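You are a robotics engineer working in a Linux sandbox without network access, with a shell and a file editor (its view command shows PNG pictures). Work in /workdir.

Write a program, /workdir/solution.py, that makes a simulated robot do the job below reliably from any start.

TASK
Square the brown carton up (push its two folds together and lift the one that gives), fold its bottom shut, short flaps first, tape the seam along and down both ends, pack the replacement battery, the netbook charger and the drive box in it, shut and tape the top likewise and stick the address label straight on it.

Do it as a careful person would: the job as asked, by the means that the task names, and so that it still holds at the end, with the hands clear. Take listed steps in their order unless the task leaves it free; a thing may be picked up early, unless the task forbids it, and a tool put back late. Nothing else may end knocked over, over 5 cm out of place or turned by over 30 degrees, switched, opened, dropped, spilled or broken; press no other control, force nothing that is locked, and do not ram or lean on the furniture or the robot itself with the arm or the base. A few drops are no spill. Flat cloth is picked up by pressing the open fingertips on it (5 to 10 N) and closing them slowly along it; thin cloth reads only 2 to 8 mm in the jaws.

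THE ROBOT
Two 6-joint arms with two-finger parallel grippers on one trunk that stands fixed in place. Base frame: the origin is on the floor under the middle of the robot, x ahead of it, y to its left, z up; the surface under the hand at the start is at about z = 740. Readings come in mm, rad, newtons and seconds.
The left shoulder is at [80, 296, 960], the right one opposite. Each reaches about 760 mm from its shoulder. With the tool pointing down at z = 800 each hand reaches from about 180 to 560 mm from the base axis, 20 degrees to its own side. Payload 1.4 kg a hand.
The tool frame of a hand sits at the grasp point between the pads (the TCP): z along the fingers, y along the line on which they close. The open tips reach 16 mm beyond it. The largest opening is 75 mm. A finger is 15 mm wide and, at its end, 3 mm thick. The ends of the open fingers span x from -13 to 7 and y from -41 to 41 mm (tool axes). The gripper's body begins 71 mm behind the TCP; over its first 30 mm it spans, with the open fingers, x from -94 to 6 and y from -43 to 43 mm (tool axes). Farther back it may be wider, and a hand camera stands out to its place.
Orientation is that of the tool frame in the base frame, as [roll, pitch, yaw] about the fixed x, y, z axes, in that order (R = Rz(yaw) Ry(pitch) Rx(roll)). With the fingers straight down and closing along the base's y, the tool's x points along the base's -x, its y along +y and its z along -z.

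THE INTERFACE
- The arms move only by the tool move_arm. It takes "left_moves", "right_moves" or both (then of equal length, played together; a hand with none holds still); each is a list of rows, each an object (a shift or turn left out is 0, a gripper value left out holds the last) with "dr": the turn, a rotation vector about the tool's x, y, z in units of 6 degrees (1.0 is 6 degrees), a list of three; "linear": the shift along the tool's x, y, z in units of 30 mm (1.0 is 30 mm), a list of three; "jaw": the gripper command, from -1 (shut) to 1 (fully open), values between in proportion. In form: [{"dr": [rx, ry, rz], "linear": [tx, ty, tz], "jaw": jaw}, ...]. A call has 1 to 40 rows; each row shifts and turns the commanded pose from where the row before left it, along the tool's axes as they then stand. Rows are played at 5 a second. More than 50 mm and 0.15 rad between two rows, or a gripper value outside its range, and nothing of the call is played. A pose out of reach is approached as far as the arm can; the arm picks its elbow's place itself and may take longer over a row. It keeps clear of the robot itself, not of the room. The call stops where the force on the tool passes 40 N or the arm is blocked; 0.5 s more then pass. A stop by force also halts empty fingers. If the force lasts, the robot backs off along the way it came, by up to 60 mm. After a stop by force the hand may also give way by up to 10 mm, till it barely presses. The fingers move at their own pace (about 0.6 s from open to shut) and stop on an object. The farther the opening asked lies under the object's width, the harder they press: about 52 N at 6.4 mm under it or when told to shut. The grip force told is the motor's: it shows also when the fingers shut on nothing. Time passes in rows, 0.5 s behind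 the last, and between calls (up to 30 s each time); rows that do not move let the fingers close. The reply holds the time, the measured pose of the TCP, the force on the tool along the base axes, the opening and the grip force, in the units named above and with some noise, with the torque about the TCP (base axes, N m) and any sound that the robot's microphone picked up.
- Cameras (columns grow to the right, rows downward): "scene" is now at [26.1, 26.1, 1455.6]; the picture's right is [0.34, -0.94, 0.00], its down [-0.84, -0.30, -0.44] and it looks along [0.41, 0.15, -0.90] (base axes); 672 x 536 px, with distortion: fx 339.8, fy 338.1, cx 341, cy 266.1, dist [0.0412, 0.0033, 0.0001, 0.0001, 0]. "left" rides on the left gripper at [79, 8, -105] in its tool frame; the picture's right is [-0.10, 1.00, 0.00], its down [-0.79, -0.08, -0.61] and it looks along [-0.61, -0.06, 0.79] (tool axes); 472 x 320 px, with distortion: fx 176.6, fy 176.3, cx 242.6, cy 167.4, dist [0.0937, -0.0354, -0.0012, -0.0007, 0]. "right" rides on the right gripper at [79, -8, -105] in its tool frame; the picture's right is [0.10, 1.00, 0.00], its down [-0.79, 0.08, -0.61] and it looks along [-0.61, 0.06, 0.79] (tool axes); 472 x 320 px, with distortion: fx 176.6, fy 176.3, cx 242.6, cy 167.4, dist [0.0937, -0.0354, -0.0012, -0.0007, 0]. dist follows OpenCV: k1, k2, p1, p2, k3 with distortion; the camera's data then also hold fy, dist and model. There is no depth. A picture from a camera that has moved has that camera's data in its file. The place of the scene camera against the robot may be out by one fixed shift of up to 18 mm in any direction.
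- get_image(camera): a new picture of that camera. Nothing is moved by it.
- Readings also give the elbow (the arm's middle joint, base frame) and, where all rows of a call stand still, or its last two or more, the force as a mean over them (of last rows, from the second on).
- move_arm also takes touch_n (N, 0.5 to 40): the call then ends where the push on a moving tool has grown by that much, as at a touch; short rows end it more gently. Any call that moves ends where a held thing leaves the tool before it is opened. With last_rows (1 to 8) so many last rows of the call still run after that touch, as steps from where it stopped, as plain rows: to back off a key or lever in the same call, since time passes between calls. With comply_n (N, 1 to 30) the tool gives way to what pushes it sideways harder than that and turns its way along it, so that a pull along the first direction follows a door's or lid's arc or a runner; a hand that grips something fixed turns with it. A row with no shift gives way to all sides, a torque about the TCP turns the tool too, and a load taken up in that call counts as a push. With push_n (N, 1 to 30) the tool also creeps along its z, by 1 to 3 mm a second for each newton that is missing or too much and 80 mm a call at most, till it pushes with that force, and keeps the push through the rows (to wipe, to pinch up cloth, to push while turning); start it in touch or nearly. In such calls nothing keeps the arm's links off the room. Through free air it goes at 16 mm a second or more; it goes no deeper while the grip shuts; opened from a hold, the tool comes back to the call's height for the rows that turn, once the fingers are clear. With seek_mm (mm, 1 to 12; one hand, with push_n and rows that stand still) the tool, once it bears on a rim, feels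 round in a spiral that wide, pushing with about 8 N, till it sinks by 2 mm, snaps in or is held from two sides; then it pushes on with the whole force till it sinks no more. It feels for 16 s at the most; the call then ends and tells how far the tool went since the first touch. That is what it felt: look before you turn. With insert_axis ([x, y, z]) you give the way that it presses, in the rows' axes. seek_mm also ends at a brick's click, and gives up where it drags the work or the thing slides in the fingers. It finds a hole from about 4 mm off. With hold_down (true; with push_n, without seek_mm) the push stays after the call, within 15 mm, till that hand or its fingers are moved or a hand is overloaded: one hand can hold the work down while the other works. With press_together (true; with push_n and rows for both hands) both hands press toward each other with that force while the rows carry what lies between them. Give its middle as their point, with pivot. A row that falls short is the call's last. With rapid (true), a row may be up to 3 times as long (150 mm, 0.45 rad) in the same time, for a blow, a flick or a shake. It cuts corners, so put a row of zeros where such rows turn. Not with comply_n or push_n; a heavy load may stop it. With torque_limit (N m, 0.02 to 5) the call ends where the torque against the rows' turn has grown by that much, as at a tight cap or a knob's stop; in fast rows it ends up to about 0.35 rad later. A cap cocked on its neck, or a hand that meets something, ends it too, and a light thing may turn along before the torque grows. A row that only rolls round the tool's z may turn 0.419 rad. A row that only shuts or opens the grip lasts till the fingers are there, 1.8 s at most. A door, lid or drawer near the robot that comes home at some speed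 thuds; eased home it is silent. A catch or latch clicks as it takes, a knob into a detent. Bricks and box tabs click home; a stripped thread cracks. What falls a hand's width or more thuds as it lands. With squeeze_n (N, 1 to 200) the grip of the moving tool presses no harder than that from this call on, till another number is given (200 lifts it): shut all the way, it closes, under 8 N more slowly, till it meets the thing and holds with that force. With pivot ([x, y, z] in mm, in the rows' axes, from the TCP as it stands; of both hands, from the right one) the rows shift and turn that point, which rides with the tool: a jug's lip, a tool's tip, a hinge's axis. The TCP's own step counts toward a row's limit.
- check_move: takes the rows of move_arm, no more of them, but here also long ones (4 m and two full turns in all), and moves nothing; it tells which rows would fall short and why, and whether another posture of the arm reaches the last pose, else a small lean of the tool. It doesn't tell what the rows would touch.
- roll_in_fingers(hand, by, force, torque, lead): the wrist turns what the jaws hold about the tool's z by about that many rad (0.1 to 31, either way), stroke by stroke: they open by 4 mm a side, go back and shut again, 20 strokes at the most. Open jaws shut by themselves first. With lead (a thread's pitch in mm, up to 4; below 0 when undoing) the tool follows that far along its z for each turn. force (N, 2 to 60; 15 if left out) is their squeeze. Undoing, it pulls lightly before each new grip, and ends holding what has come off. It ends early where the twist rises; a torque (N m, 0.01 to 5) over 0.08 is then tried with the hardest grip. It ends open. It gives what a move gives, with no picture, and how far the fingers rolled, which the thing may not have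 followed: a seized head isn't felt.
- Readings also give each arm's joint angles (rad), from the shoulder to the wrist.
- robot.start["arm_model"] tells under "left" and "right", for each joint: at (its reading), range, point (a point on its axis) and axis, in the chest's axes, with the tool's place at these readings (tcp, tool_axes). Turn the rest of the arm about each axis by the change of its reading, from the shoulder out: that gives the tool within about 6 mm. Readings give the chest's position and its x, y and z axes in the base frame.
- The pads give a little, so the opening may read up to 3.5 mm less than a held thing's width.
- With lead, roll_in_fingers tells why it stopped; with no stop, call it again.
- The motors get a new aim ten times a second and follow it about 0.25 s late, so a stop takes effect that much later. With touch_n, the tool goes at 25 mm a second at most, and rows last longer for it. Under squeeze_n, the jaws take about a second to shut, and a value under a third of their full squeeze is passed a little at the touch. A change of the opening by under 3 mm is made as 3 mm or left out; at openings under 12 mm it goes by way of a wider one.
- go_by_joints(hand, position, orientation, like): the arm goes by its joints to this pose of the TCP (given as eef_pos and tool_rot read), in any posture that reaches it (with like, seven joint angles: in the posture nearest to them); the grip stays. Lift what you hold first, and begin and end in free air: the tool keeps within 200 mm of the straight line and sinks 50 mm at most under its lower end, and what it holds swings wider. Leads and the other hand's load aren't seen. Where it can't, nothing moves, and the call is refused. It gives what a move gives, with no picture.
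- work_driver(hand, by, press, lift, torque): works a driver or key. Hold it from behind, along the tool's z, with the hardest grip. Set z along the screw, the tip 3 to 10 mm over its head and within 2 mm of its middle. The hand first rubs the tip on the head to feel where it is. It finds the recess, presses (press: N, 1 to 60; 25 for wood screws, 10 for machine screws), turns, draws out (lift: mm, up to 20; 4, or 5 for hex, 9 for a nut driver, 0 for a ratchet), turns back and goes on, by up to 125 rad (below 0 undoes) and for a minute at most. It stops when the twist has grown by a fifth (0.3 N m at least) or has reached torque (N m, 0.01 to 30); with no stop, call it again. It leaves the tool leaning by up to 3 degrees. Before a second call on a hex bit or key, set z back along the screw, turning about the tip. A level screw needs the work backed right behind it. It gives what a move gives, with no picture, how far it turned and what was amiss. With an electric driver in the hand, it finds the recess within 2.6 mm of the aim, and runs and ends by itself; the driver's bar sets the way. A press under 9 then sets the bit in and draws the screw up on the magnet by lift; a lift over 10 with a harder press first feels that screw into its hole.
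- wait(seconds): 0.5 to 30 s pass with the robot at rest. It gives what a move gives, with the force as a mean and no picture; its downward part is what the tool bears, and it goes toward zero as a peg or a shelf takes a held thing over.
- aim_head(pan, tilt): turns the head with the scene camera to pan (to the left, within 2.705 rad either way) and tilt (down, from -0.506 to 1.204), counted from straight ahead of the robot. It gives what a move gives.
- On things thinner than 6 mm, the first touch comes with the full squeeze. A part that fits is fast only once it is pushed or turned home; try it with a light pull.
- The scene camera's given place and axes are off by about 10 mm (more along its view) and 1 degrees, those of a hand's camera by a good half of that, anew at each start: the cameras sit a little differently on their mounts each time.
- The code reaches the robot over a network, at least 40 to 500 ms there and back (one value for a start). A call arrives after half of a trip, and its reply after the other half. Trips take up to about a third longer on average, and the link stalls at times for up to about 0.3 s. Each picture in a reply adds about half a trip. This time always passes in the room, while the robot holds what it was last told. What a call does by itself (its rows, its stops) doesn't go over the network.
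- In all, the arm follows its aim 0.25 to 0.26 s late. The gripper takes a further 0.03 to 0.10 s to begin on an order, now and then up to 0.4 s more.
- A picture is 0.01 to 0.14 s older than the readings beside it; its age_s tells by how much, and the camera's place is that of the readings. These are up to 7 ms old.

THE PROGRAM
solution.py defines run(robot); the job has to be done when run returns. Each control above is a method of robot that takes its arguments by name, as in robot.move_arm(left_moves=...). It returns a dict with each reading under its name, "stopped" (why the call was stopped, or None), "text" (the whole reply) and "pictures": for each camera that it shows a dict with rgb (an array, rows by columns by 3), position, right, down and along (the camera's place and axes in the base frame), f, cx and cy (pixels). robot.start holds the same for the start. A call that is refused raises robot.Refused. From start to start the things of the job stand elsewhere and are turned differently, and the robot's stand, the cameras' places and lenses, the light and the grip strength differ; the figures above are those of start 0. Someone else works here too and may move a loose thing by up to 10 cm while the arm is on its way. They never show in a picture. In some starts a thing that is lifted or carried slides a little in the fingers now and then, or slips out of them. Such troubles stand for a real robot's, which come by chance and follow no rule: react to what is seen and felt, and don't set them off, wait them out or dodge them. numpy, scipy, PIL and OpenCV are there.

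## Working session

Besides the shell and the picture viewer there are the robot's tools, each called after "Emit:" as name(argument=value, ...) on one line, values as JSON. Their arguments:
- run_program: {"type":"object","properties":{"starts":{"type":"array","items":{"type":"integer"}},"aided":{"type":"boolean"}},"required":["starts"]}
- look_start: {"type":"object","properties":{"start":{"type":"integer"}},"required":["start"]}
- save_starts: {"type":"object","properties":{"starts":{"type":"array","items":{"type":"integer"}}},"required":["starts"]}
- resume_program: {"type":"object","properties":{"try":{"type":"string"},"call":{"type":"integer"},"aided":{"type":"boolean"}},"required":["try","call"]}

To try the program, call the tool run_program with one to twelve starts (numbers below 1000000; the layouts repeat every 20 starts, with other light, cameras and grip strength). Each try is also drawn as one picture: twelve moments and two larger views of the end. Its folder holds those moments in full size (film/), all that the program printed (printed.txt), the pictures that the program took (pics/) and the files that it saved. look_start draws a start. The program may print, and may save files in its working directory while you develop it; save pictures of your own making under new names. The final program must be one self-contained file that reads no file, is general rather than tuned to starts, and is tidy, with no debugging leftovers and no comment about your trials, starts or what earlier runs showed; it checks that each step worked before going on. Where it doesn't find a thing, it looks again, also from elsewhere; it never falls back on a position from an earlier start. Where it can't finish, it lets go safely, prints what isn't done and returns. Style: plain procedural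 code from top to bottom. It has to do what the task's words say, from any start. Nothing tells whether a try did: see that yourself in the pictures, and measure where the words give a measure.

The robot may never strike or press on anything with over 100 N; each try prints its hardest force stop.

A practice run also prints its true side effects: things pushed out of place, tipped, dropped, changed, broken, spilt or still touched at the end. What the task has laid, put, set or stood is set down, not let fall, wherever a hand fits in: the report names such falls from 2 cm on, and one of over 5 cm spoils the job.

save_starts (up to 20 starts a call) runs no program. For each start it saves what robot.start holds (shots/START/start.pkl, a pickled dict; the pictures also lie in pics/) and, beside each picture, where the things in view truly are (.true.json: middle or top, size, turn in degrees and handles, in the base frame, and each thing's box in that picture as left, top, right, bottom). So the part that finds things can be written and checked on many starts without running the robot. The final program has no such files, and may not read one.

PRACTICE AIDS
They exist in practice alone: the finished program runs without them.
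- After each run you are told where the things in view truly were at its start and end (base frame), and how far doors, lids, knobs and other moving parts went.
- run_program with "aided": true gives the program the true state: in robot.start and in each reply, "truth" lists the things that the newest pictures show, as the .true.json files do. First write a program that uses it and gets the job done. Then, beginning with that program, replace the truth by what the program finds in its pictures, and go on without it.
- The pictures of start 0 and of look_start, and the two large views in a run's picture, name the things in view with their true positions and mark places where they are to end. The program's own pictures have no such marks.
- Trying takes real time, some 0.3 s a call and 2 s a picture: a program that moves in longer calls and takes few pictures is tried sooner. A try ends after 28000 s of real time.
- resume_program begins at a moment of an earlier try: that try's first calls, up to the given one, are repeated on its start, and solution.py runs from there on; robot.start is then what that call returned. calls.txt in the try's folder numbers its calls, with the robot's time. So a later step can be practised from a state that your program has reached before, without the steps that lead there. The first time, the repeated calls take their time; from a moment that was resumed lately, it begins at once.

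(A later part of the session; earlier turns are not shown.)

```bash
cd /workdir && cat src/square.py
```

```text
# ---------------------------------------------------------------- squaring the carton up and standing it on end
# In the frame of the flat or lying carton, x runs from its left fold to its right one and the flaps to be shut next
# point along -y.

CAMERA_NEAR = tool_axes(-Z, -Y)
FOLD_JAW = 50.0
OUTER_TIP = vec(0, -FOLD_JAW / 2, 16)       # the finger that bears on the right fold


def at_left_fold(x, z):
    return tip_pose(vec(x - 113, 0, z), turn(Y, -30) @ CAMERA_NEAR)


def at_right_fold(angle, x=0.0, z=0.0):
    """The right hand at the rising fold, when the end walls stand at an angle."""
    fold = vec(110 + x, 0, z) + 140 * turn(-Y, angle)[:, 0] + np.interp(angle, [0, 90], [0, 3]) * X - np.interp(angle, [20, 90], [0, 4]) * Z
    return tip_pose(fold, turn(Y, np.interp(angle, [20, 90], [18, 3])) @ CAMERA_NEAR, OUTER_TIP)


def pinching(camera_side, hinge, angle):
    """The hand that holds a long flap whose hinge is at a place, with the fingers at an angle down from +y."""
    return backed((hinge, turn(X, -angle) @ tool_axes(Y, X * camera_side)), 35)


def fork_poses(camera_side, rim):
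    """The hand before the lying carton's upper flap, with its jaws round it, closing as the carton tilts, and high up."""
    R = pinching(camera_side, Z, 50)[1]

    def at_edge(jaw):
        """The flap's edge rests on the lower pad, and the carton tilts about its far end as the jaws bend the flap."""
        bend = 50 - np.degrees(np.arctan(max(jaw - 3, 0) / 41))
        hinge = Y * (rim - HALF[2]) + turn(X, -0.9 * max(bend - 15, 0)) @ vec(0, -rim, 144.5)
        return hinge + turn(X, -max(bend, 0)) @ vec(0, -FLAP, -1.5) + turn(X, -50) @ vec(0, 25, jaw / 2), R

    around = raised(at_edge(51), 3)
    return [backed((around[0] - turn(X, -50) @ Z * 13, R), 50), around] + [at_edge(jaw) for jaw in np.linspace(32, 0, 10)] + [
        pinching(camera_side, vec(0, 40, np.hypot(rim, 146) + 52), 56)]


def landing_poses(camera_side, rim):
    """The hand that sets the hanging carton on an edge, lets it come upright about this edge and leaves, in its frame then."""
    arc = [pinching(camera_side, vec(0, -73, 0) + turn(X, 90 - angle) @ vec(0, 144.5, rim), 77) for angle in np.linspace(65, 90, 9)]
    arc = [(p + vec(0, 1.2, 0.5) * k, R) for k, (p, R) in enumerate(arc)]
    return [raised(arc[0], 56)] + arc + [(arc[-1][0] + Z * 42, turn(X, 12) @ arc[-1][1])]


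def least_ease(arm, states, poses, jaw, touching=("table",), without=()):
    """The least ease of poses in the carton's frame, for each of its states. The carton and the items don't count."""
    return ease_of(arm, placed(states[:, None], stacked(poses)), touching, NOBODY, jaw, ITEMS + ("carton",) + without).min(1)


def room_for(states, balls):
    """How clear balls in the carton's frame are of what can't be moved, and how many items they meet, for each state."""
    balls = placed_balls(states, balls)
    return (gaps(balls, skip=ITEMS + ("carton", "table")).min(1),
            sum((thing_gap(balls, things[name]).min(1) < 19 for name in ITEMS if name in things), np.zeros(len(states))))


def squaring_space():
    sides = [part((-135, 0, 30), (25, 25, 30), CARD), part((272, 0, 30), (22, 25, 30), CARD), part((0, 160, 130), (113, 45, 15), CARD)]
    return balls_of(MODELS["carton"][:2] + sides + sum((lying([161, 0, 0, 0, 0, skew]) for skew in (60, 30, 0, -45)), []), 40)


def squaring_ease(states):
    """How well the flat carton can be squared up and taken by its flap in each of some states, and how many items are in the way."""
    left, right = bot.arms.values()
    clear, in_way = room_for(states, squaring_space())
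    return np.min([clear + 3, least_ease(left, states, [at_left_fold(-8, 2)], 0),
                   least_ease(right, states, [at_right_fold(angle, 6, 8) for angle in (0, 45, 90, 138)], FOLD_JAW),
                   6 + np.maximum(least_ease(right, states, fork_poses(1, 161)[1::3], 58), least_ease(left, states, fork_poses(-1, 161)[1::3], 58))],
                  axis=0), in_way


def squaring_place():
    """A place near the flat carton's where it can be squared up. It is not drawn far over the table's edge."""
    now = things["carton"].state
    states = now + np.vstack([np.zeros(3), grid_of(range(-120, 121, 15), range(-100, 101, 20), range(-24, 25, 12))])
    ease, in_way = squaring_ease(states)
    ease = np.minimum(ease, 55 + on_table(placed_balls(states, balls_of(MODELS["carton"][:2], 300))).min(1) * (states[:, 0] < now[0]))
    score = np.minimum(ease, 18) - 2 * in_way - apart(states, now) / 25 - 3 * (apart(states, now) > 0)
    return states[score.argmax()]


def shove(goal):
    """Slide and turn the flat carton with the shut fingers of both hands pressed on it. The hands themselves don't turn."""
    carton, rankings = things["carton"], []
    for arm, xs in zip(bot.arms.values(), ((-70, -30, 10), (130, 170, 210))):
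        p, R = on_spots(grid_of(xs, (-28, 28), (9,)), tools((0, 15, 30), 45, 45))
        poses = placed(np.array([carton.state, goal]), (p[:, None], R[:, None]))[0], np.stack([frame_of(carton.state)[1] @ R] * 2, 1)
        ease = np.min([ease_of(arm, raised(poses, z), ("carton", "table"), NOBODY, 0) for z in (0, 50)], axis=(0, 2))
        score = ease.clip(None, 22) - tilt_of(R) / 6 - np.abs(p[:, 0] - xs[1]) / 40
        best = np.argsort(-score)[:40]
        rankings.append(([(p[k], R[k]) for k in best], score[best], body(arm, joints_for(arm, *picked(poses, best))[0], 0)))
    score, poses = best_pair(*rankings)
    print('shove',carton.state,goal,round(score),[(p.round(),tilt_of(R).round()) for p,R in poses])
    if score < -4:
        raise Trouble("the flat carton is out of reach")
    for arm, pose in zip(bot.arms.values(), poses):
        arm.jaw = 0
        reach(arm, raised(placed(carton.state, pose), 50))
    if locate("carton", "right") < 25:
        rub([(arm, [(placed(state, pose)[0], arm.goal[1]) for state in states_between(carton.state, goal)])
             for arm, pose in zip(bot.arms.values(), poses)], 5)
        carton.state[:] = goal; cshow('shoved',DBG.aid)
        locate("carton", "right")


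def open_carton(force):
    """Push the folds together and lift the right one, then press the walls over. Tells whether the carton opened."""
    left, right = bot.arms.values()
    carton = things["carton"]
    left.jaw, right.jaw, right.point = 0, FOLD_JAW, OUTER_TIP
    for _ in range(3):
        reach(left, placed(carton.state, at_left_fold(-8, 45)))
        reach(right, placed(carton.state, at_right_fold(0, 8, 45)))
        if locate("carton", "right") < 20:
            break
    state = carton.state.copy()
    along = frame_of(state)[1][:, 0]

    def both(left_pose, right_pose, force=0.0, hold=0, down=0):
        ends = placed(state, left_pose), placed(state, right_pose)
        follow(*[(arm, line(arm.goal, end, 4) + [end] * hold, along * force * way - Z * down)
                 for arm, end, way in zip((left, right), ends, (1, -1))], learn=False, rest=2)

    def height(arm):
        p, R = pose_of(arm)
        return (p + R @ arm.point)[2] - TABLE

    def closed_in():
        """By how much the hands are nearer each other than they would be on the folds."""
        return (right.goal[0] - pose_of(right)[0] - left.goal[0] + pose_of(left)[0]) @ along

    def give_up():
        follow(*[(arm, [pose_of(arm)] * 3, np.zeros(3)) for arm in (left, right)], learn=False)
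        go(right, *placed(state, at_right_fold(0, 5, high)), step=6, learn=False)
        leave((right, along * 12 + Z * 45), (left, -along * 12 + Z * 45))
        right.point = TIP
        return False

    follow((left, line(left.goal, placed(state, at_left_fold(-7, 15)), 10)), (right, line(right.goal, placed(state, at_right_fold(0, 7, 15)), 10)))
    settle(left, right)
    both(at_left_fold(-8, -7), tip_pose(vec(259, 0, -8), turn(Y, 24) @ CAMERA_NEAR, OUTER_TIP), 0, 2, 3); print('   touch',height(left),height(right))
    low, high = height(left) + 1.5, height(right) + 8
    both(at_left_fold(-7, low + 3), at_right_fold(0, 7, high + 3))
    both(at_left_fold(-6, low), at_right_fold(0, 6, high))
    settle(left, right, within=1.0); print('   at',height(left),height(right))
    for push, lift in ((6, 0), (force - 1, 0), (force, 10), (force, 20)):
        both(at_left_fold(0, low), at_right_fold(0, 0, high + lift), push, 2)
        cshow('lift %.0f h %.1f %.1f'%(closed_in(),height(left),height(right)),DBG.aid)
        if closed_in() > 25:
            return give_up()
    last, level = 10, high - 6
    for angle, push, down in ((15, 14, 0), (25, 8, 0), (45, 6, 0), (70, 5, 0), (90, 5, 0.6), (100, 6, 2)):
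        way = frame_of(state)[1] @ unit(unit(-220 * X - 140 * turn(-Y, angle)[:, 0]) - Z * down)
        path = [placed(state, at_right_fold(a, 0, level)) for a in np.arange(last + 2.5, angle + 1, 2.5)]
        follow((left, [left.goal] * len(path), -along * push * (way @ along)), (right, path, way * push), learn=False)
        last = angle
        cshow('th%d'%angle,DBG.aid); brief(right); brief(left)
        if angle == 45 and abs(closed_in()) > 25:
            return give_up()
    let_off(left, -along * 25 + Z * 40)
    go(left, left.goal[0] - along * 90 + Z * 70 - X * 40)
    press(right, [placed(state, at_right_fold(a, 0, level)) for a in np.arange(102.5, 139, 2.5)], -Z * 5)
    cshow('over',DBG.aid); brief(right)
    call("wait", seconds=3)
    press(right, [placed(state, at_right_fold(a, 0, level)) for a in np.arange(135, 92, -2.5)], -Z)
    let_off(right, along * 15 + Z * 50)
    right.point = TIP
    new_thing("carton", *state, 161, 0, 0, 0, 0, 0, model=lying)
    return has_changed(carton)


def swept(a, b, half):
    """Balls all over the room that a box on the table takes up on its way from one state to another."""
    return placed_balls(states_between(a, b, 30), balls_of([part(Z * half[2], half, CARD)])).reshape(-1, 4)


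def facing(state, goal):
    """The goal, turned by half turns to lie as near as can be to a state."""
    return np.concatenate([goal[:2] + 0 * state[..., :2], state[..., 2:3] + (goal[2] - state[..., 2:3] + 90) % 180 - 90], -1)


def landing(state, rim, wish):
    """How and where the lying carton is best stood up, near a wished state: ease, arm, side of its camera, state."""
    ends = np.vstack([grid_of(range(290, 451, 20), range(-140, 221, 20), 15 * (round(state[2] / 15) + np.arange(-8, 9))), facing(state, wish)])
    footprint = balls_of([part(Z * 30, (113, 73, 30), CARD)], 60)
    room, in_way = room_for(ends, footprint)[0], room_for(ends, balls_of([part(Z * 15, (116, 86, 1), CARD)], 35))[1]
    room = np.minimum(room, on_table(placed_balls(ends, footprint)).min(1) - 5)
    room = np.minimum(room, room_for((ends + state) / 2, balls_of([part(Z * 60, (113, 100, 35), CARD)], 60))[0])
    room = np.minimum(room, box_gap(placed_balls(ends, np.array([(-113, -135, 150, 0), (113, -135, 150, 0)])), CHEST).min(1))
    if rim > 120:
        room = np.minimum(room, folding_ease(ends, rim) - 3)
    cost = apart(ends, facing(ends, wish)) / (80 if rim > 120 else 12) + np.abs(ends[:, 2] - state[2]) / 60 + 3 * in_way
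    options = []
    for arm in bot.arms.values():
        for camera_side in (1, -1):
            poses = landing_poses(camera_side, rim)
            ease = np.minimum(room, least_ease(arm, state[None], fork_poses(camera_side, rim), 58) + 8)
            ease = np.minimum(ease, least_ease(arm, ends, poses[::3], 42))
            ease = np.minimum(ease, least_ease(arm, (ends + state) / 2, poses[:1], 3))
            score = np.minimum(ease, 12) - cost
            options.append((score.max(), ease[score.argmax()], arm, camera_side, ends[score.argmax()]))
    return max(options, key=lambda option: option[0])[1:]


def forking_place():
    """A place near the lying carton's where its upper flap is in easy reach."""
    now = things["carton"].state
    states = now[:3] + grid_of(range(-120, 121, 20), range(-120, 121, 20), range(-45, 46, 15))
    ease = np.max([least_ease(arm, states, fork_poses(camera_side, now[3])[::3], 58) for arm in bot.arms.values() for camera_side in (1, -1)], axis=0)
    ease = np.minimum(ease, room_for(states, balls_of(lying(now[3:]), 60))[0])
    return states[np.argmax(np.minimum(ease, 12) - apart(states, now) / 25)]


def with_jaws(arm, path, first, last):
    """Follow a path while the jaws go from one width to another, and go on if the flap rattles between them."""
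    widths, done = np.linspace(first, last, len(path)), 0
    arm.jaw = last
    for _ in range(6):
        if not follow((arm, path[done:]), ramp=widths[done], learn=False, rest=2, squeeze_n=200):
            break
        done = max(done, np.argmin([size(p - arm.goal[0]) for p, _ in path]))
    if DBG.aid: flapshow(arm)


def stand_up(wish):
    """Take the lying carton by its upper flap and stand it with this flap on top. Tells whether it worked."""
    carton = things["carton"]
    rim = carton.state[3]
    for _ in range(4):
        ease, arm, camera_side, end = landing(carton.state[:3], rim, wish)
        print('landing',ease,arm.side,camera_side,end)
        if ease < 2:
            slide("carton", forking_place(), [vec(x, 0, 146) for x in (-40, 0, 40)], 75, 3)
            continue
        clear(swept(end, end, (116, 86, 30)))
        park(other(arm))
        arm.jaw = 60
        reach(arm, placed(carton.state, fork_poses(camera_side, rim)[0]))
        if still_there("carton"):
            break
    else:
        raise Trouble("the lying carton's flap is out of reach")
    state = carton.state[:3] + np.r_[frame_of(carton.state)[1][:2, 0] * 143 * np.sin(np.radians(carton.state[8])), 0]
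    before, around, *closing, high = [placed(state, pose) for pose in fork_poses(camera_side, rim)]
    above, *arc, away = [placed(end, pose) for pose in landing_poses(camera_side, rim)]
    before = raised(before, -np.clip(carton.state[7], 0, 20))
    go(arm, *before, step=8)
    settle(arm, within=4)
    follow((arm, line(before, backed(before, -22), 8) + line(backed(before, -22), around, 6)))
    settle(arm)
    with_jaws(arm, line(around, closing[0], 3), 60, 32)
    with_jaws(arm, closing, 32, 0)
    cshow('shut',DBG.aid); print(arm.width)
    if not 1 < arm.width < 8:
        with_jaws(arm, closing[::-1] + [around], 0, 60)
        go(arm, *backed(around, 50), step=8)
        return False
    for pose, step in ((high, 6), (above, 10), (raised(arc[0], 34), 8)):
        if go(arm, *pose, step=step) and arm.width > 1:
            go(arm, *pose, step=step)
        if arm.width < 1:
            end = np.r_[arm.goal[0][:2], state[2] if pose is high else end[2]]
            let_off(arm, Z * 40)
            break
    else:
        settle(arm)
        cshow('hang',DBG.aid)
        go(arm, *arc[0], step=6, learn=False)
        cshow('touch',DBG.aid); brief(arm)
        with_jaws(arm, arc, 8, 42)
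        cshow('down',DBG.aid); brief(arm)
        go(arm, *away, step=10)
    new_thing("carton", *end, rim, 0, 0, 0, 0, 0, model=standing)
    return has_changed(carton)
```

```bash
cd /workdir && for s in 41 48 49; do echo "#### $s"; sed -n '/===== 2/,$p' runs/090_start$s/log.txt | cut -c1-190 | head -60; done
```

```text
#### 41
===== 2 square the carton up t 270.4
   fit leaflet scene 0.68 [802.7 200.4 -86. ]
   fit carton scene 0.67 [507.7  40.5 -81.8]
shove [507.7  40.5 -81.8] [ 432.7    0.5 -105.8] 21 [(array([-30., -28.,  25.]), np.float64(0.0)), (array([210., -28.,  25.]), np.float64(0.0))]
   fit carton right 0.63 0.43 0.24 [502.7  43.4 -81.3]
#132 shoved c [416. -76. 746.] -108.0 n [ 95 -31   0] 
   touch 1.0612303419684395 3.198360757019941
   at 3.262705400368418 11.045628122717858
#157 lift -0 h 4.5 11.5 c [417. -76. 746.] -108.0 n [ 95 -31   0] 
#159 lift -3 h 3.5 11.1 c [419. -76. 747.] -108.0 n [ 95 -31   0] 
#161 lift -2 h 1.8 24.2 c [420. -75. 752.] -108.0 n [ 95 -31   0] lw:7
#163 lift 0 h 1.6 37.7 c [420. -74. 760.] -108.0 n [ 95 -31   0] lw:12
#165 th15 c [420. -74. 762.] -108.0 n [ 95 -31   0] lw:15
    r p [ 377.4 -229.4  806.2] err [ 0.8 -0.6  1.9] [-0.1 -0.3 -0.2] felt [ 4.1 13.5 -2.5] F [ -4. -14.  -2.] w 51.0
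    l p [484.4 103.7 756.4] err [ 1.7  1.1 -0. ] [-0.  -0.6 -0.3] felt [ -4.5 -13.3  -0.1] F [ 1. 15.  1.] w 0.0
#167 th25 c [420. -70. 772.] -109.0 n [ 95 -32   0] lw:23
    r p [ 379.6 -221.7  826.1] err [ 0.4 -0.9 -0.6] [ 0.2  0.1 -0.5] felt [ 2.4  7.3 -1.1] F [-3. -9. -2.] w 50.5
    l p [483.4 103.5 757. ] err [0.8 1.  0.6] [-0.3 -0.1  0.1] felt [-2.5 -7.6 -0.3] F [-3.  9.  2.] w 0.0
#169 th45 c [422. -58. 792.] -109.0 n [ 94 -33   0] lw:43
    r p [ 386.1 -194.3  863.3] err [-1.9 -1.  -0.5] [-0.1  0.6 -0.4] felt [ 2.   5.4 -1.7] F [-6. -6.  2.] w 50.2
    l p [483.5 104.  756.6] err [0.8 1.5 0.2] [-0.1  0.   0.1] felt [-1.7 -5.7 -0.3] F [-4.  7.  1.] w 0.0
#171 th70 c [432. -30. 810.] -109.0 n [ 94 -33   0] lw:72
    r p [ 405.8 -136.8  899. ] err [1.9 6.8 6.1] [ 1.6 -0.7 -0.5] felt [ 1.3  3.3 -4.2] F [-8. -5.  3.] w 50.0
    l p [485.3 104.5 756.8] err [2.7 1.9 0.4] [ 0.2 -0.6  0.1] felt [-1.8 -4.6 -0.2] F [10.  4. -4.] w 0.0
#173 th90 c [440.  -7. 814.] -109.0 n [ 94 -33   0] lw:92
    r p [421.6 -90.  904.5] err [2.9 7.3 6. ] [ 1.4 -1.3 -0.6] felt [ 0.5  2.  -5.7] F [-7. -5.  3.] w 49.8
    l p [483.9 104.3 756.2] err [ 1.3  1.8 -0.3] [ 0.1 -0.2  0.3] felt [-1.1 -3.  -0.1] F [-5.  6.  1.] w 0.0
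#175 th100 c [441.  -4. 814.] -109.0 n [ 94 -33   0] lw:96
    r p [424.8 -80.7 903.5] err [-1.3 -6.5  7.2] [ 0.3  0.3 -0.5] felt [ 0.6  2.  -8.5] F [-8. -9.  6.] w 49.8
    l p [483.5 104.7 755.2] err [ 0.9  2.2 -1.2] [ 0.  -0.2 -0.1] felt [-0.7 -1.9  0.1] F [-8.  4.  2.] w 0.0
#179 over c [454.  35. 793.] -109.0 n [ 95 -32   0] lw:135
    r p [450.9  -1.5 864.6] err [ 0.7 -2.4 11.5] [ 0.4 -0.5 -0.6] felt [-0.3  0.3 -8.4] F [-6. -7.  8.] w 49.8
#187 done c [435. -14. 814.] -109.0 n [ 95 -32   0] lw:89
== checkpoint 3 call 187
===== 3 stand it bottom up t 403.8
   fit leaflet scene 0.63 [803.2 200.4 -85.9]
landing 10.516338339827318 left 1 [410. 140. -90.]
   jaw 32 31.8 flap in tool [4. 2. 0.] err [ 5. -3.  7.] bbf:-8 lw:87
   jaw 0 2.8 flap in tool [6. 8. 5.] err [ 1. -2.  5.] bbf:-8 lw:83
#201 shut c [478. -28. 867.] -111.0 n [ 72 -27 -64] bbf:-8 lw:83
2.8
#207 hang c [340. 145. 902.] -91.0 n [ 34  -1 -94] bbf:-5 lw:83
#209 touch c [348. 142. 875.] -91.0 n [ 33  -2 -94] bbf:-3 lw:83
    l p [399.6 139.2 987.9] err [ 7.6 -0.8  6.8] [-0.5 -2.   0.4] felt [-0.4 -0.4 -1.8] F [ 4. -3.  2.] w 2.5
   jaw 42 41.5 flap in tool [ 7. 24. -3.] err [ 4. -1.  2.] bbf:-3 lw:83
#212 down c [390. 141. 856.] -91.0 n [   0    0 -100] bbf:-3 lw:83
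    l p [486.8 138.7 941.1] err [ 3.5 -1.3  2. ] [-0.5 -0.8 -0.3] felt [-0.4  0.4 -0.1] F [-7.  1. -2.] w 41.5
   fit carton scene 0.62 0.57 0.56 [402.8 139.4 -90.  161.   -5.2   3.    0.6  -4.1   6.2]
#218 done c [396. 141. 856.] -91.0 n [   0    0 -100] bbf:-3 lw:83
== checkpoint 4 call 218
===== 4 fold the bottom's short flaps t 457.6
   fit leaflet scene 0.65 [803.  200.4 -86.1]
   fit carton scene 0.57 0.57 0.57 [404.  141.9 -90.9 161.   -2.5   0.6  -0.1  -3.2   5.9]
   fit drive box scene 0.60 [503.2 359.4 113.7]
tools 19 [ 5.  0. -9.] [-9.  0. -5.] [-5. -0. -9.] [ 9.  0. -5.]
   fit carton scene 0.64 0.64 [403.5 141.8 -90.5 161.   -0.7  -0.4  -0.7  -4.7   7.9]
#242 off c [400.  14. 897.] -49.0 n [-12 -53 -84] bbf:-4 fbf:-4 lw:72
Trouble: a short flap did not go down
   fit leaflet scene 0.67 [802.8 200.4 -86.1]
   fit gun scene 0.17 [ 582.1 -332.1   -6.7]
#### 48
===== 2 square the carton up t 307.9
shove [ 323.5  -18.3 -112.9] [ 353.5  -18.3 -100.9] 22 [(array([-30.,  28.,  25.]), np.float64(0.0)), (array([170.,  28.,  25.]), np.float64(0.0))]
#158 shoved c [334. -86. 746.] -106.0 n [ 96 -28   0] 
   fit carton right 0.65 [ 360.   -18.1 -105.6]
   fit carton right 0.66 [ 357.8  -20.6 -105. ]
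   touch 0.9864180286114106 1.5457855782185561
   at 2.2304109878463123 8.703416969301998
#182 lift 0 h 2.5 10.1 c [333. -88. 746.] -106.0 n [ 96 -27   0] 
#184 lift -2 h 2.2 9.6 c [333. -88. 746.] -106.0 n [ 96 -27   0] 
#186 lift -3 h 2.6 20.1 c [334. -87. 752.] -106.0 n [ 96 -27   0] lw:6
#188 lift -1 h 1.5 32.7 c [334. -86. 758.] -106.0 n [ 96 -27   0] lw:11
#190 th15 c [334. -85. 762.] -106.0 n [ 96 -27   0] lw:14
    r p [ 298.4 -241.5  802.9] err [-0.7 -1.7  0.2] [-0.3  0.   0. ] felt [ 3.7 13.8 -2.1] F [ -5. -14.  -2.] w 51.5
    l p [390.4  97.3 757.7] err [1.4 1.  1.4] [ 0.2 -0.  -0. ] felt [ -3.6 -14.2  -1. ] F [ 2. 14. -4.] w 0.0
#192 th25 c [335. -82. 772.] -106.0 n [ 96 -28   0] lw:23
    r p [ 299.8 -232.2  824.7] err [-1.5 -0.5 -0.3] [-0.4  0.3  0.1] felt [ 2.2  7.9 -1.4] F [ -3. -10.  -4.] w 51.2
    l p [391.4  96.4 757.3] err [2.4 0.2 1. ] [ 0.1 -0.4 -0.2] felt [-2.2 -8.2 -0.6] F [ 9.  7. -3.] w 0.0
#194 th45 c [338. -70. 792.] -107.0 n [ 96 -29   0] lw:43
    r p [ 305.3 -205.5  863.1] err [-3.4 -1.7  0.9] [-0.5  0.8 -0. ] felt [ 1.9  6.2 -3.1] F [-2. -8. -1.] w 50.8
    l p [390.7  95.8 757.3] err [ 1.6 -0.5  1. ] [-0.2 -0.5 -0.1] felt [-1.8 -5.6 -0.2] F [ 7.  6. -4.] w 0.0
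#196 th70 c [346. -42. 810.] -107.0 n [ 96 -28   0] lw:72
    r p [ 322.  -147.6  898. ] err [-0.2  5.8  6.7] [ 1.2 -0.  -0.3] felt [ 1.3  3.9 -5.8] F [-5. -6.  4.] w 50.7
    l p [389.   96.5 755.4] err [-0.1  0.3 -0.9] [0.2 0.1 0.2] felt [-1.2 -4.2  0.4] F [2. 5. 4.] w 0.0
#198 th90 c [354. -18. 814.] -106.0 n [ 96 -28   0] lw:95
    r p [336.8 -96.  903.4] err [ 2.  10.5  6.5] [ 2.  -1.  -0.2] felt [ 0.6  1.7 -6.4] F [-6. -5.  5.] w 50.5
    l p [388.6  96.1 755.9] err [-0.5 -0.2 -0.5] [-0.1  0.2  0. ] felt [-0.7 -2.6  0.2] F [1. 4. 4.] w 0.0
#200 th100 c [353. -16. 814.] -107.0 n [ 96 -29   0] ltf:2 lw:104
    r p [339.2 -82.7 900.5] err [-1.8  0.3  5.8] [ 0.7  0.3 -0.3] felt [ 0.6  1.6 -8.5] F [-6. -7.  6.] w 50.7
    l p [389.1  96.5 757.4] err [0.  0.3 1.1] [-0.2 -0.  -0. ] felt [-0.5 -1.9 -0.5] F [ 6.  1. -4.] w 0.0
#204 over c [363.  20. 793.] -106.0 n [ 96 -28   0] lw:135
    r p [359.6 -12.7 863.5] err [-1.9 -5.9 12.1] [-0.5  0.2 -0.1] felt [ -0.2   1.1 -10.3] F [ -7. -10.  10.] w 50.7
#212 done c [342. -30. 814.] -106.0 n [ 96 -27   0] lw:89
== checkpoint 3 call 212
===== 3 stand it bottom up t 440.2
   fit leaflet scene 0.64 [721.1 174.3 -89.4]
landing 13.118034821530614 left -1 [ 370.   80. -105.]
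   jaw 32 31.3 flap in tool [ 0. -6. -3.] err [ 6. -3.  8.] bbf:-13 lw:90
   jaw 0 2.6 flap in tool [ -6. -10.  -1.] err [-1. -1.  1.] bbf:-11 lw:86
#231 shut c [382. -39. 865.] -106.0 n [ 76 -22 -61] bbf:-11 lw:86
2.6
#236 hang c [302.  97. 906.] -105.0 n [ 34 -10 -93] bbf:-7 lw:86
#238 touch c [306.  94. 876.] -105.0 n [ 35 -11 -93] bbf:-7 lw:86
    l p [355.   83.7 985. ] err [ 2.3 -1.   3.9] [-0.5 -0.5  0.2] felt [ 0.5  0.1 -1.4] F [ 3. -6.  3.] w 2.6
   jaw 42 42.2 flap in tool [-13. -22.  -1.] err [3. 1. 3.] bbf:-6 lw:85
#241 down c [348.  81. 856.] -106.0 n [   0    0 -100] bbf:-6 lw:85
    l p [443.4  61.8 941.8] err [2.6 0.7 2.7] [-0.1 -0.6 -0.3] felt [-0.2  0.  -0.5] F [-7.  5. -2.] w 42.2
#247 done c [352.  80. 856.] -107.0 n [   0    0 -100] bbf:-6 lw:85
== checkpoint 4 call 247
===== 4 fold the bottom's short flaps t 502.4
   fit charger scene 0.50 [561.4 258.6  85.6]
   fit charger scene 0.50 0.50 0.50 [561.4 258.5  86. ]
tools 20 [ 5.  0. -9.] [-9.  0. -5.] [-5. -0. -9.] [ 9.  0. -5.]
#274 off c [348.  88. 856.] -78.0 n [   0    0 -100] bbf:-18 fbf:-16 lbf:9 lw:55 rbf:7
Trouble: a short flap did not go down
   fit carton scene 0.29 0.32 0.30 [390.4  87.5 -98.9 161.   50.4  57.1 -11.2 -16.2   5.9]
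   fit charger scene 0.60 [562.2 259.2  85.6]
tools 20 [ 5.  0. -9.] [-9.  0. -5.] [-5. -0. -9.] [ 9.  0. -5.]
   fit carton scene 0.22 0.18 0.32 [421.4  84.5 -88.1 161.   55.   58.9  -2.8   5.3   4.4]
#301 off c [344.  85. 856.] -78.0 n [   0    0 -100] bbf:-18 fbf:-16 lbf:16 lw:56 rbf:9
Trouble: a short flap did not go down
#### 49
===== 2 square the carton up t 325.9
   fit leaflet scene 0.70 [767.5  74.5 -89.5]
shove [295.7 -11.2 -72.5] [325.7 -11.2 -84.5] 22 [(array([-30.,  28.,  25.]), np.float64(0.0)), (array([170., -28.,  25.]), np.float64(0.0))]
   fit carton right 0.53 0.50 0.50 [292.1  -9.  -72. ]
#165 shoved c [307. -87. 746.] -73.0 n [100   3   0] 
   fit carton right 0.57 0.55 0.56 [325.5 -17.3 -88.3]
   fit carton right 0.68 [327.2 -19.7 -88.5]
   touch 2.600569613170478 2.398054386045146
   at 3.722026259862787 10.543040502303711
#187 lift -1 h 4.4 9.7 c [307. -87. 746.] -73.0 n [100   3   0] 
#189 lift -4 h 3.3 9.5 c [307. -87. 746.] -73.0 n [100   3   0] 
#191 lift -4 h 3.0 18.1 c [307. -87. 750.] -73.0 n [100   2   0] lw:5
#193 lift -3 h 3.2 31.1 c [307. -86. 756.] -73.0 n [100   2   0] lw:10
#195 th15 c [307. -86. 760.] -73.0 n [100   2   0] lw:13
    r p [ 331.4 -250.   800.5] err [-1.8 -3.5 -3.1] [-0.5  0.4  0.1] felt [-0.  13.9  0.4] F [ -2. -16.  -2.] w 50.8
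    l p [321.8 102.4 756.9] err [-2.2  1.2 -1. ] [ 0.1  0.5 -0.1] felt [  0.7 -13.9  -0. ] F [-4. 14.  0.] w 0.0
#197 th25 c [323. -85. 770.] -89.0 n [100   2   0] lw:21
    r p [ 331.  -241.2  821.3] err [-1.9 -3.2 -4.5] [-0.9  0.4  0.1] felt [-0.1  8.2  1.6] F [ 1. -9. -3.] w 50.2
    l p [323.1 102.2 758.1] err [-0.9  0.9  0.2] [-0.1  0.4  0.1] felt [ 0.4 -8.3 -0.7] F [-3.  8. -3.] w 0.0
#199 th45 c [322. -72. 790.] -89.0 n [100   1   0] lw:41
    r p [ 329.  -212.4  860.8] err [-3.1 -3.2 -2.2] [-0.9  0.5 -0.4] felt [-0.   6.2 -0.5] F [ 0. -7. -0.] w 50.2
    l p [324.4 102.8 757.1] err [ 0.4  1.5 -0.9] [ 0.6 -0.1  0.2] felt [ 0.  -6.2  0.2] F [-1.  7. -3.] w 0.0
#201 th70 c [322. -46. 809.] -89.0 n [100   1   0] lw:68
    r p [ 327.4 -158.5  895.8] err [-3.3 -1.4  3.6] [-0.3  0.5 -0.3] felt [ 0.2  4.9 -4.7] F [-5. -8.  5.] w 49.9
    l p [324.9 102.4 757.7] err [ 0.9  1.1 -0.3] [ 0.5 -0.2  0.2] felt [-0.  -5.  -0.1] F [ 0.  6. -5.] w 0.0
#203 th90 c [322. -18. 815.] -89.0 n [100   1   0] lw:92
    r p [ 325.7 -102.8  904.9] err [-3.8  5.7  7.2] [ 1.6  0.4 -0.6] felt [ 0.6  2.  -7.5] F [-3. -4.  7.] w 49.9
    l p [325.3 102.7 757.1] err [ 1.3  1.4 -0.9] [ 0.6 -0.3  0.1] felt [-0.1 -3.5  0.2] F [-4.  6.  4.] w 0.0
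#205 th100 c [322. -14. 814.] -89.0 n [100   1   0] ltf:3 lw:96
    r p [325.6 -92.1 905. ] err [-3.2 -7.9  9.4] [-0.   0.9 -0.4] felt [  0.5   2.4 -11. ] F [ -4. -10.  10.] w 49.9
    l p [325.  102.4 757.1] err [ 1.   1.2 -0.8] [ 0.4 -0.1  0.1] felt [ 0.  -2.2  0.1] F [-4.  7.  1.] w 0.0
#209 over c [323.  20. 793.] -89.0 n [100   2   0] lw:135
    r p [326.4 -13.6 863.6] err [-0.4 -8.2 11.4] [-0.6  0.2 -0.4] felt [ -0.    1.1 -10.5] F [-4. -6. 12.] w 49.9
#217 done c [320. -38. 814.] -89.0 n [100   3   0] lw:89
== checkpoint 3 call 217
===== 3 stand it bottom up t 453.7
   fit leaflet scene 0.69 [767.4  74.5 -89.4]
landing 12.714121885824774 right 1 [390. -40. -75.]
  [230] STOP stopped in row 6 (right hand): the held thing left the tool; the commanded pose is now the measured one
   jaw 32 31.6 flap in tool [  6.   5. -10.] err [ 7. -1.  6.] bbf:-14 lw:86
   jaw 0 2.6 flap in tool [  3.   9. -14.] err [-0.  2. -6.] bbf:-10 lw:85
#235 shut c [349. -29. 869.] -87.0 n [ 76   4 -64] bbf:-10 lw:85
2.6
#240 hang c [324. -53. 916.] -75.0 n [ 38  10 -92] bbf:-10 lw:85
#242 touch c [325. -50. 884.] -76.0 n [ 39  11 -91] bbf:-10 lw:85
    r p [373.4 -42.8 982. ] err [0.7 1.9 0.9] [ 0.4 -0.2 -0.5] felt [ 0.2 -0.1 -0.4] F [5. 6. 2.] w 2.6
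   jaw 42 42.3 flap in tool [ 2. 20.  1.] err [-2.  1.  4.] bbf:-7 lw:85
#245 down c [365. -38. 857.] -77.0 n [  -1    0 -100] bbf:-7 lw:85
    r p [459.  -19.9 943.5] err [-1.7  1.2  4.4] [ 0.1 -0.2  0.2] felt [ 0.8  0.  -1.5] F [-8. -7. -3.] w 42.3
#251 done c [373. -38. 856.] -77.0 n [   0    0 -100] bbf:-7 lw:85
== checkpoint 4 call 251
===== 4 fold the bottom's short flaps t 514.0
   fit leaflet scene 0.57 [771.6  74.1 -87.8]
   fit drive box scene 0.00 [ 568.9 -127.5   62.7]
   fit drive box scene 0.00 -0.03 0.22 [696.8  -5.4  92.5]
tools 25 [ 5.  0. -9.] [-9.  0. -5.] [-5. -0. -9.] [ 9.  0. -5.]
#277 off c [446. -83. 970.] -50.0 n [ -6 -16 -99] bbf:-9 fbf:-9 lw:57 rbf:10
Trouble: a short flap did not go down
   fit leaflet scene 0.56 [771.6  74.1 -87.6]
   fit carton scene 0.15 0.18 0.17 [347.3  -1.4 -95.2 161.   68.6  53.9  -6.6 -19.1   4.3]
```

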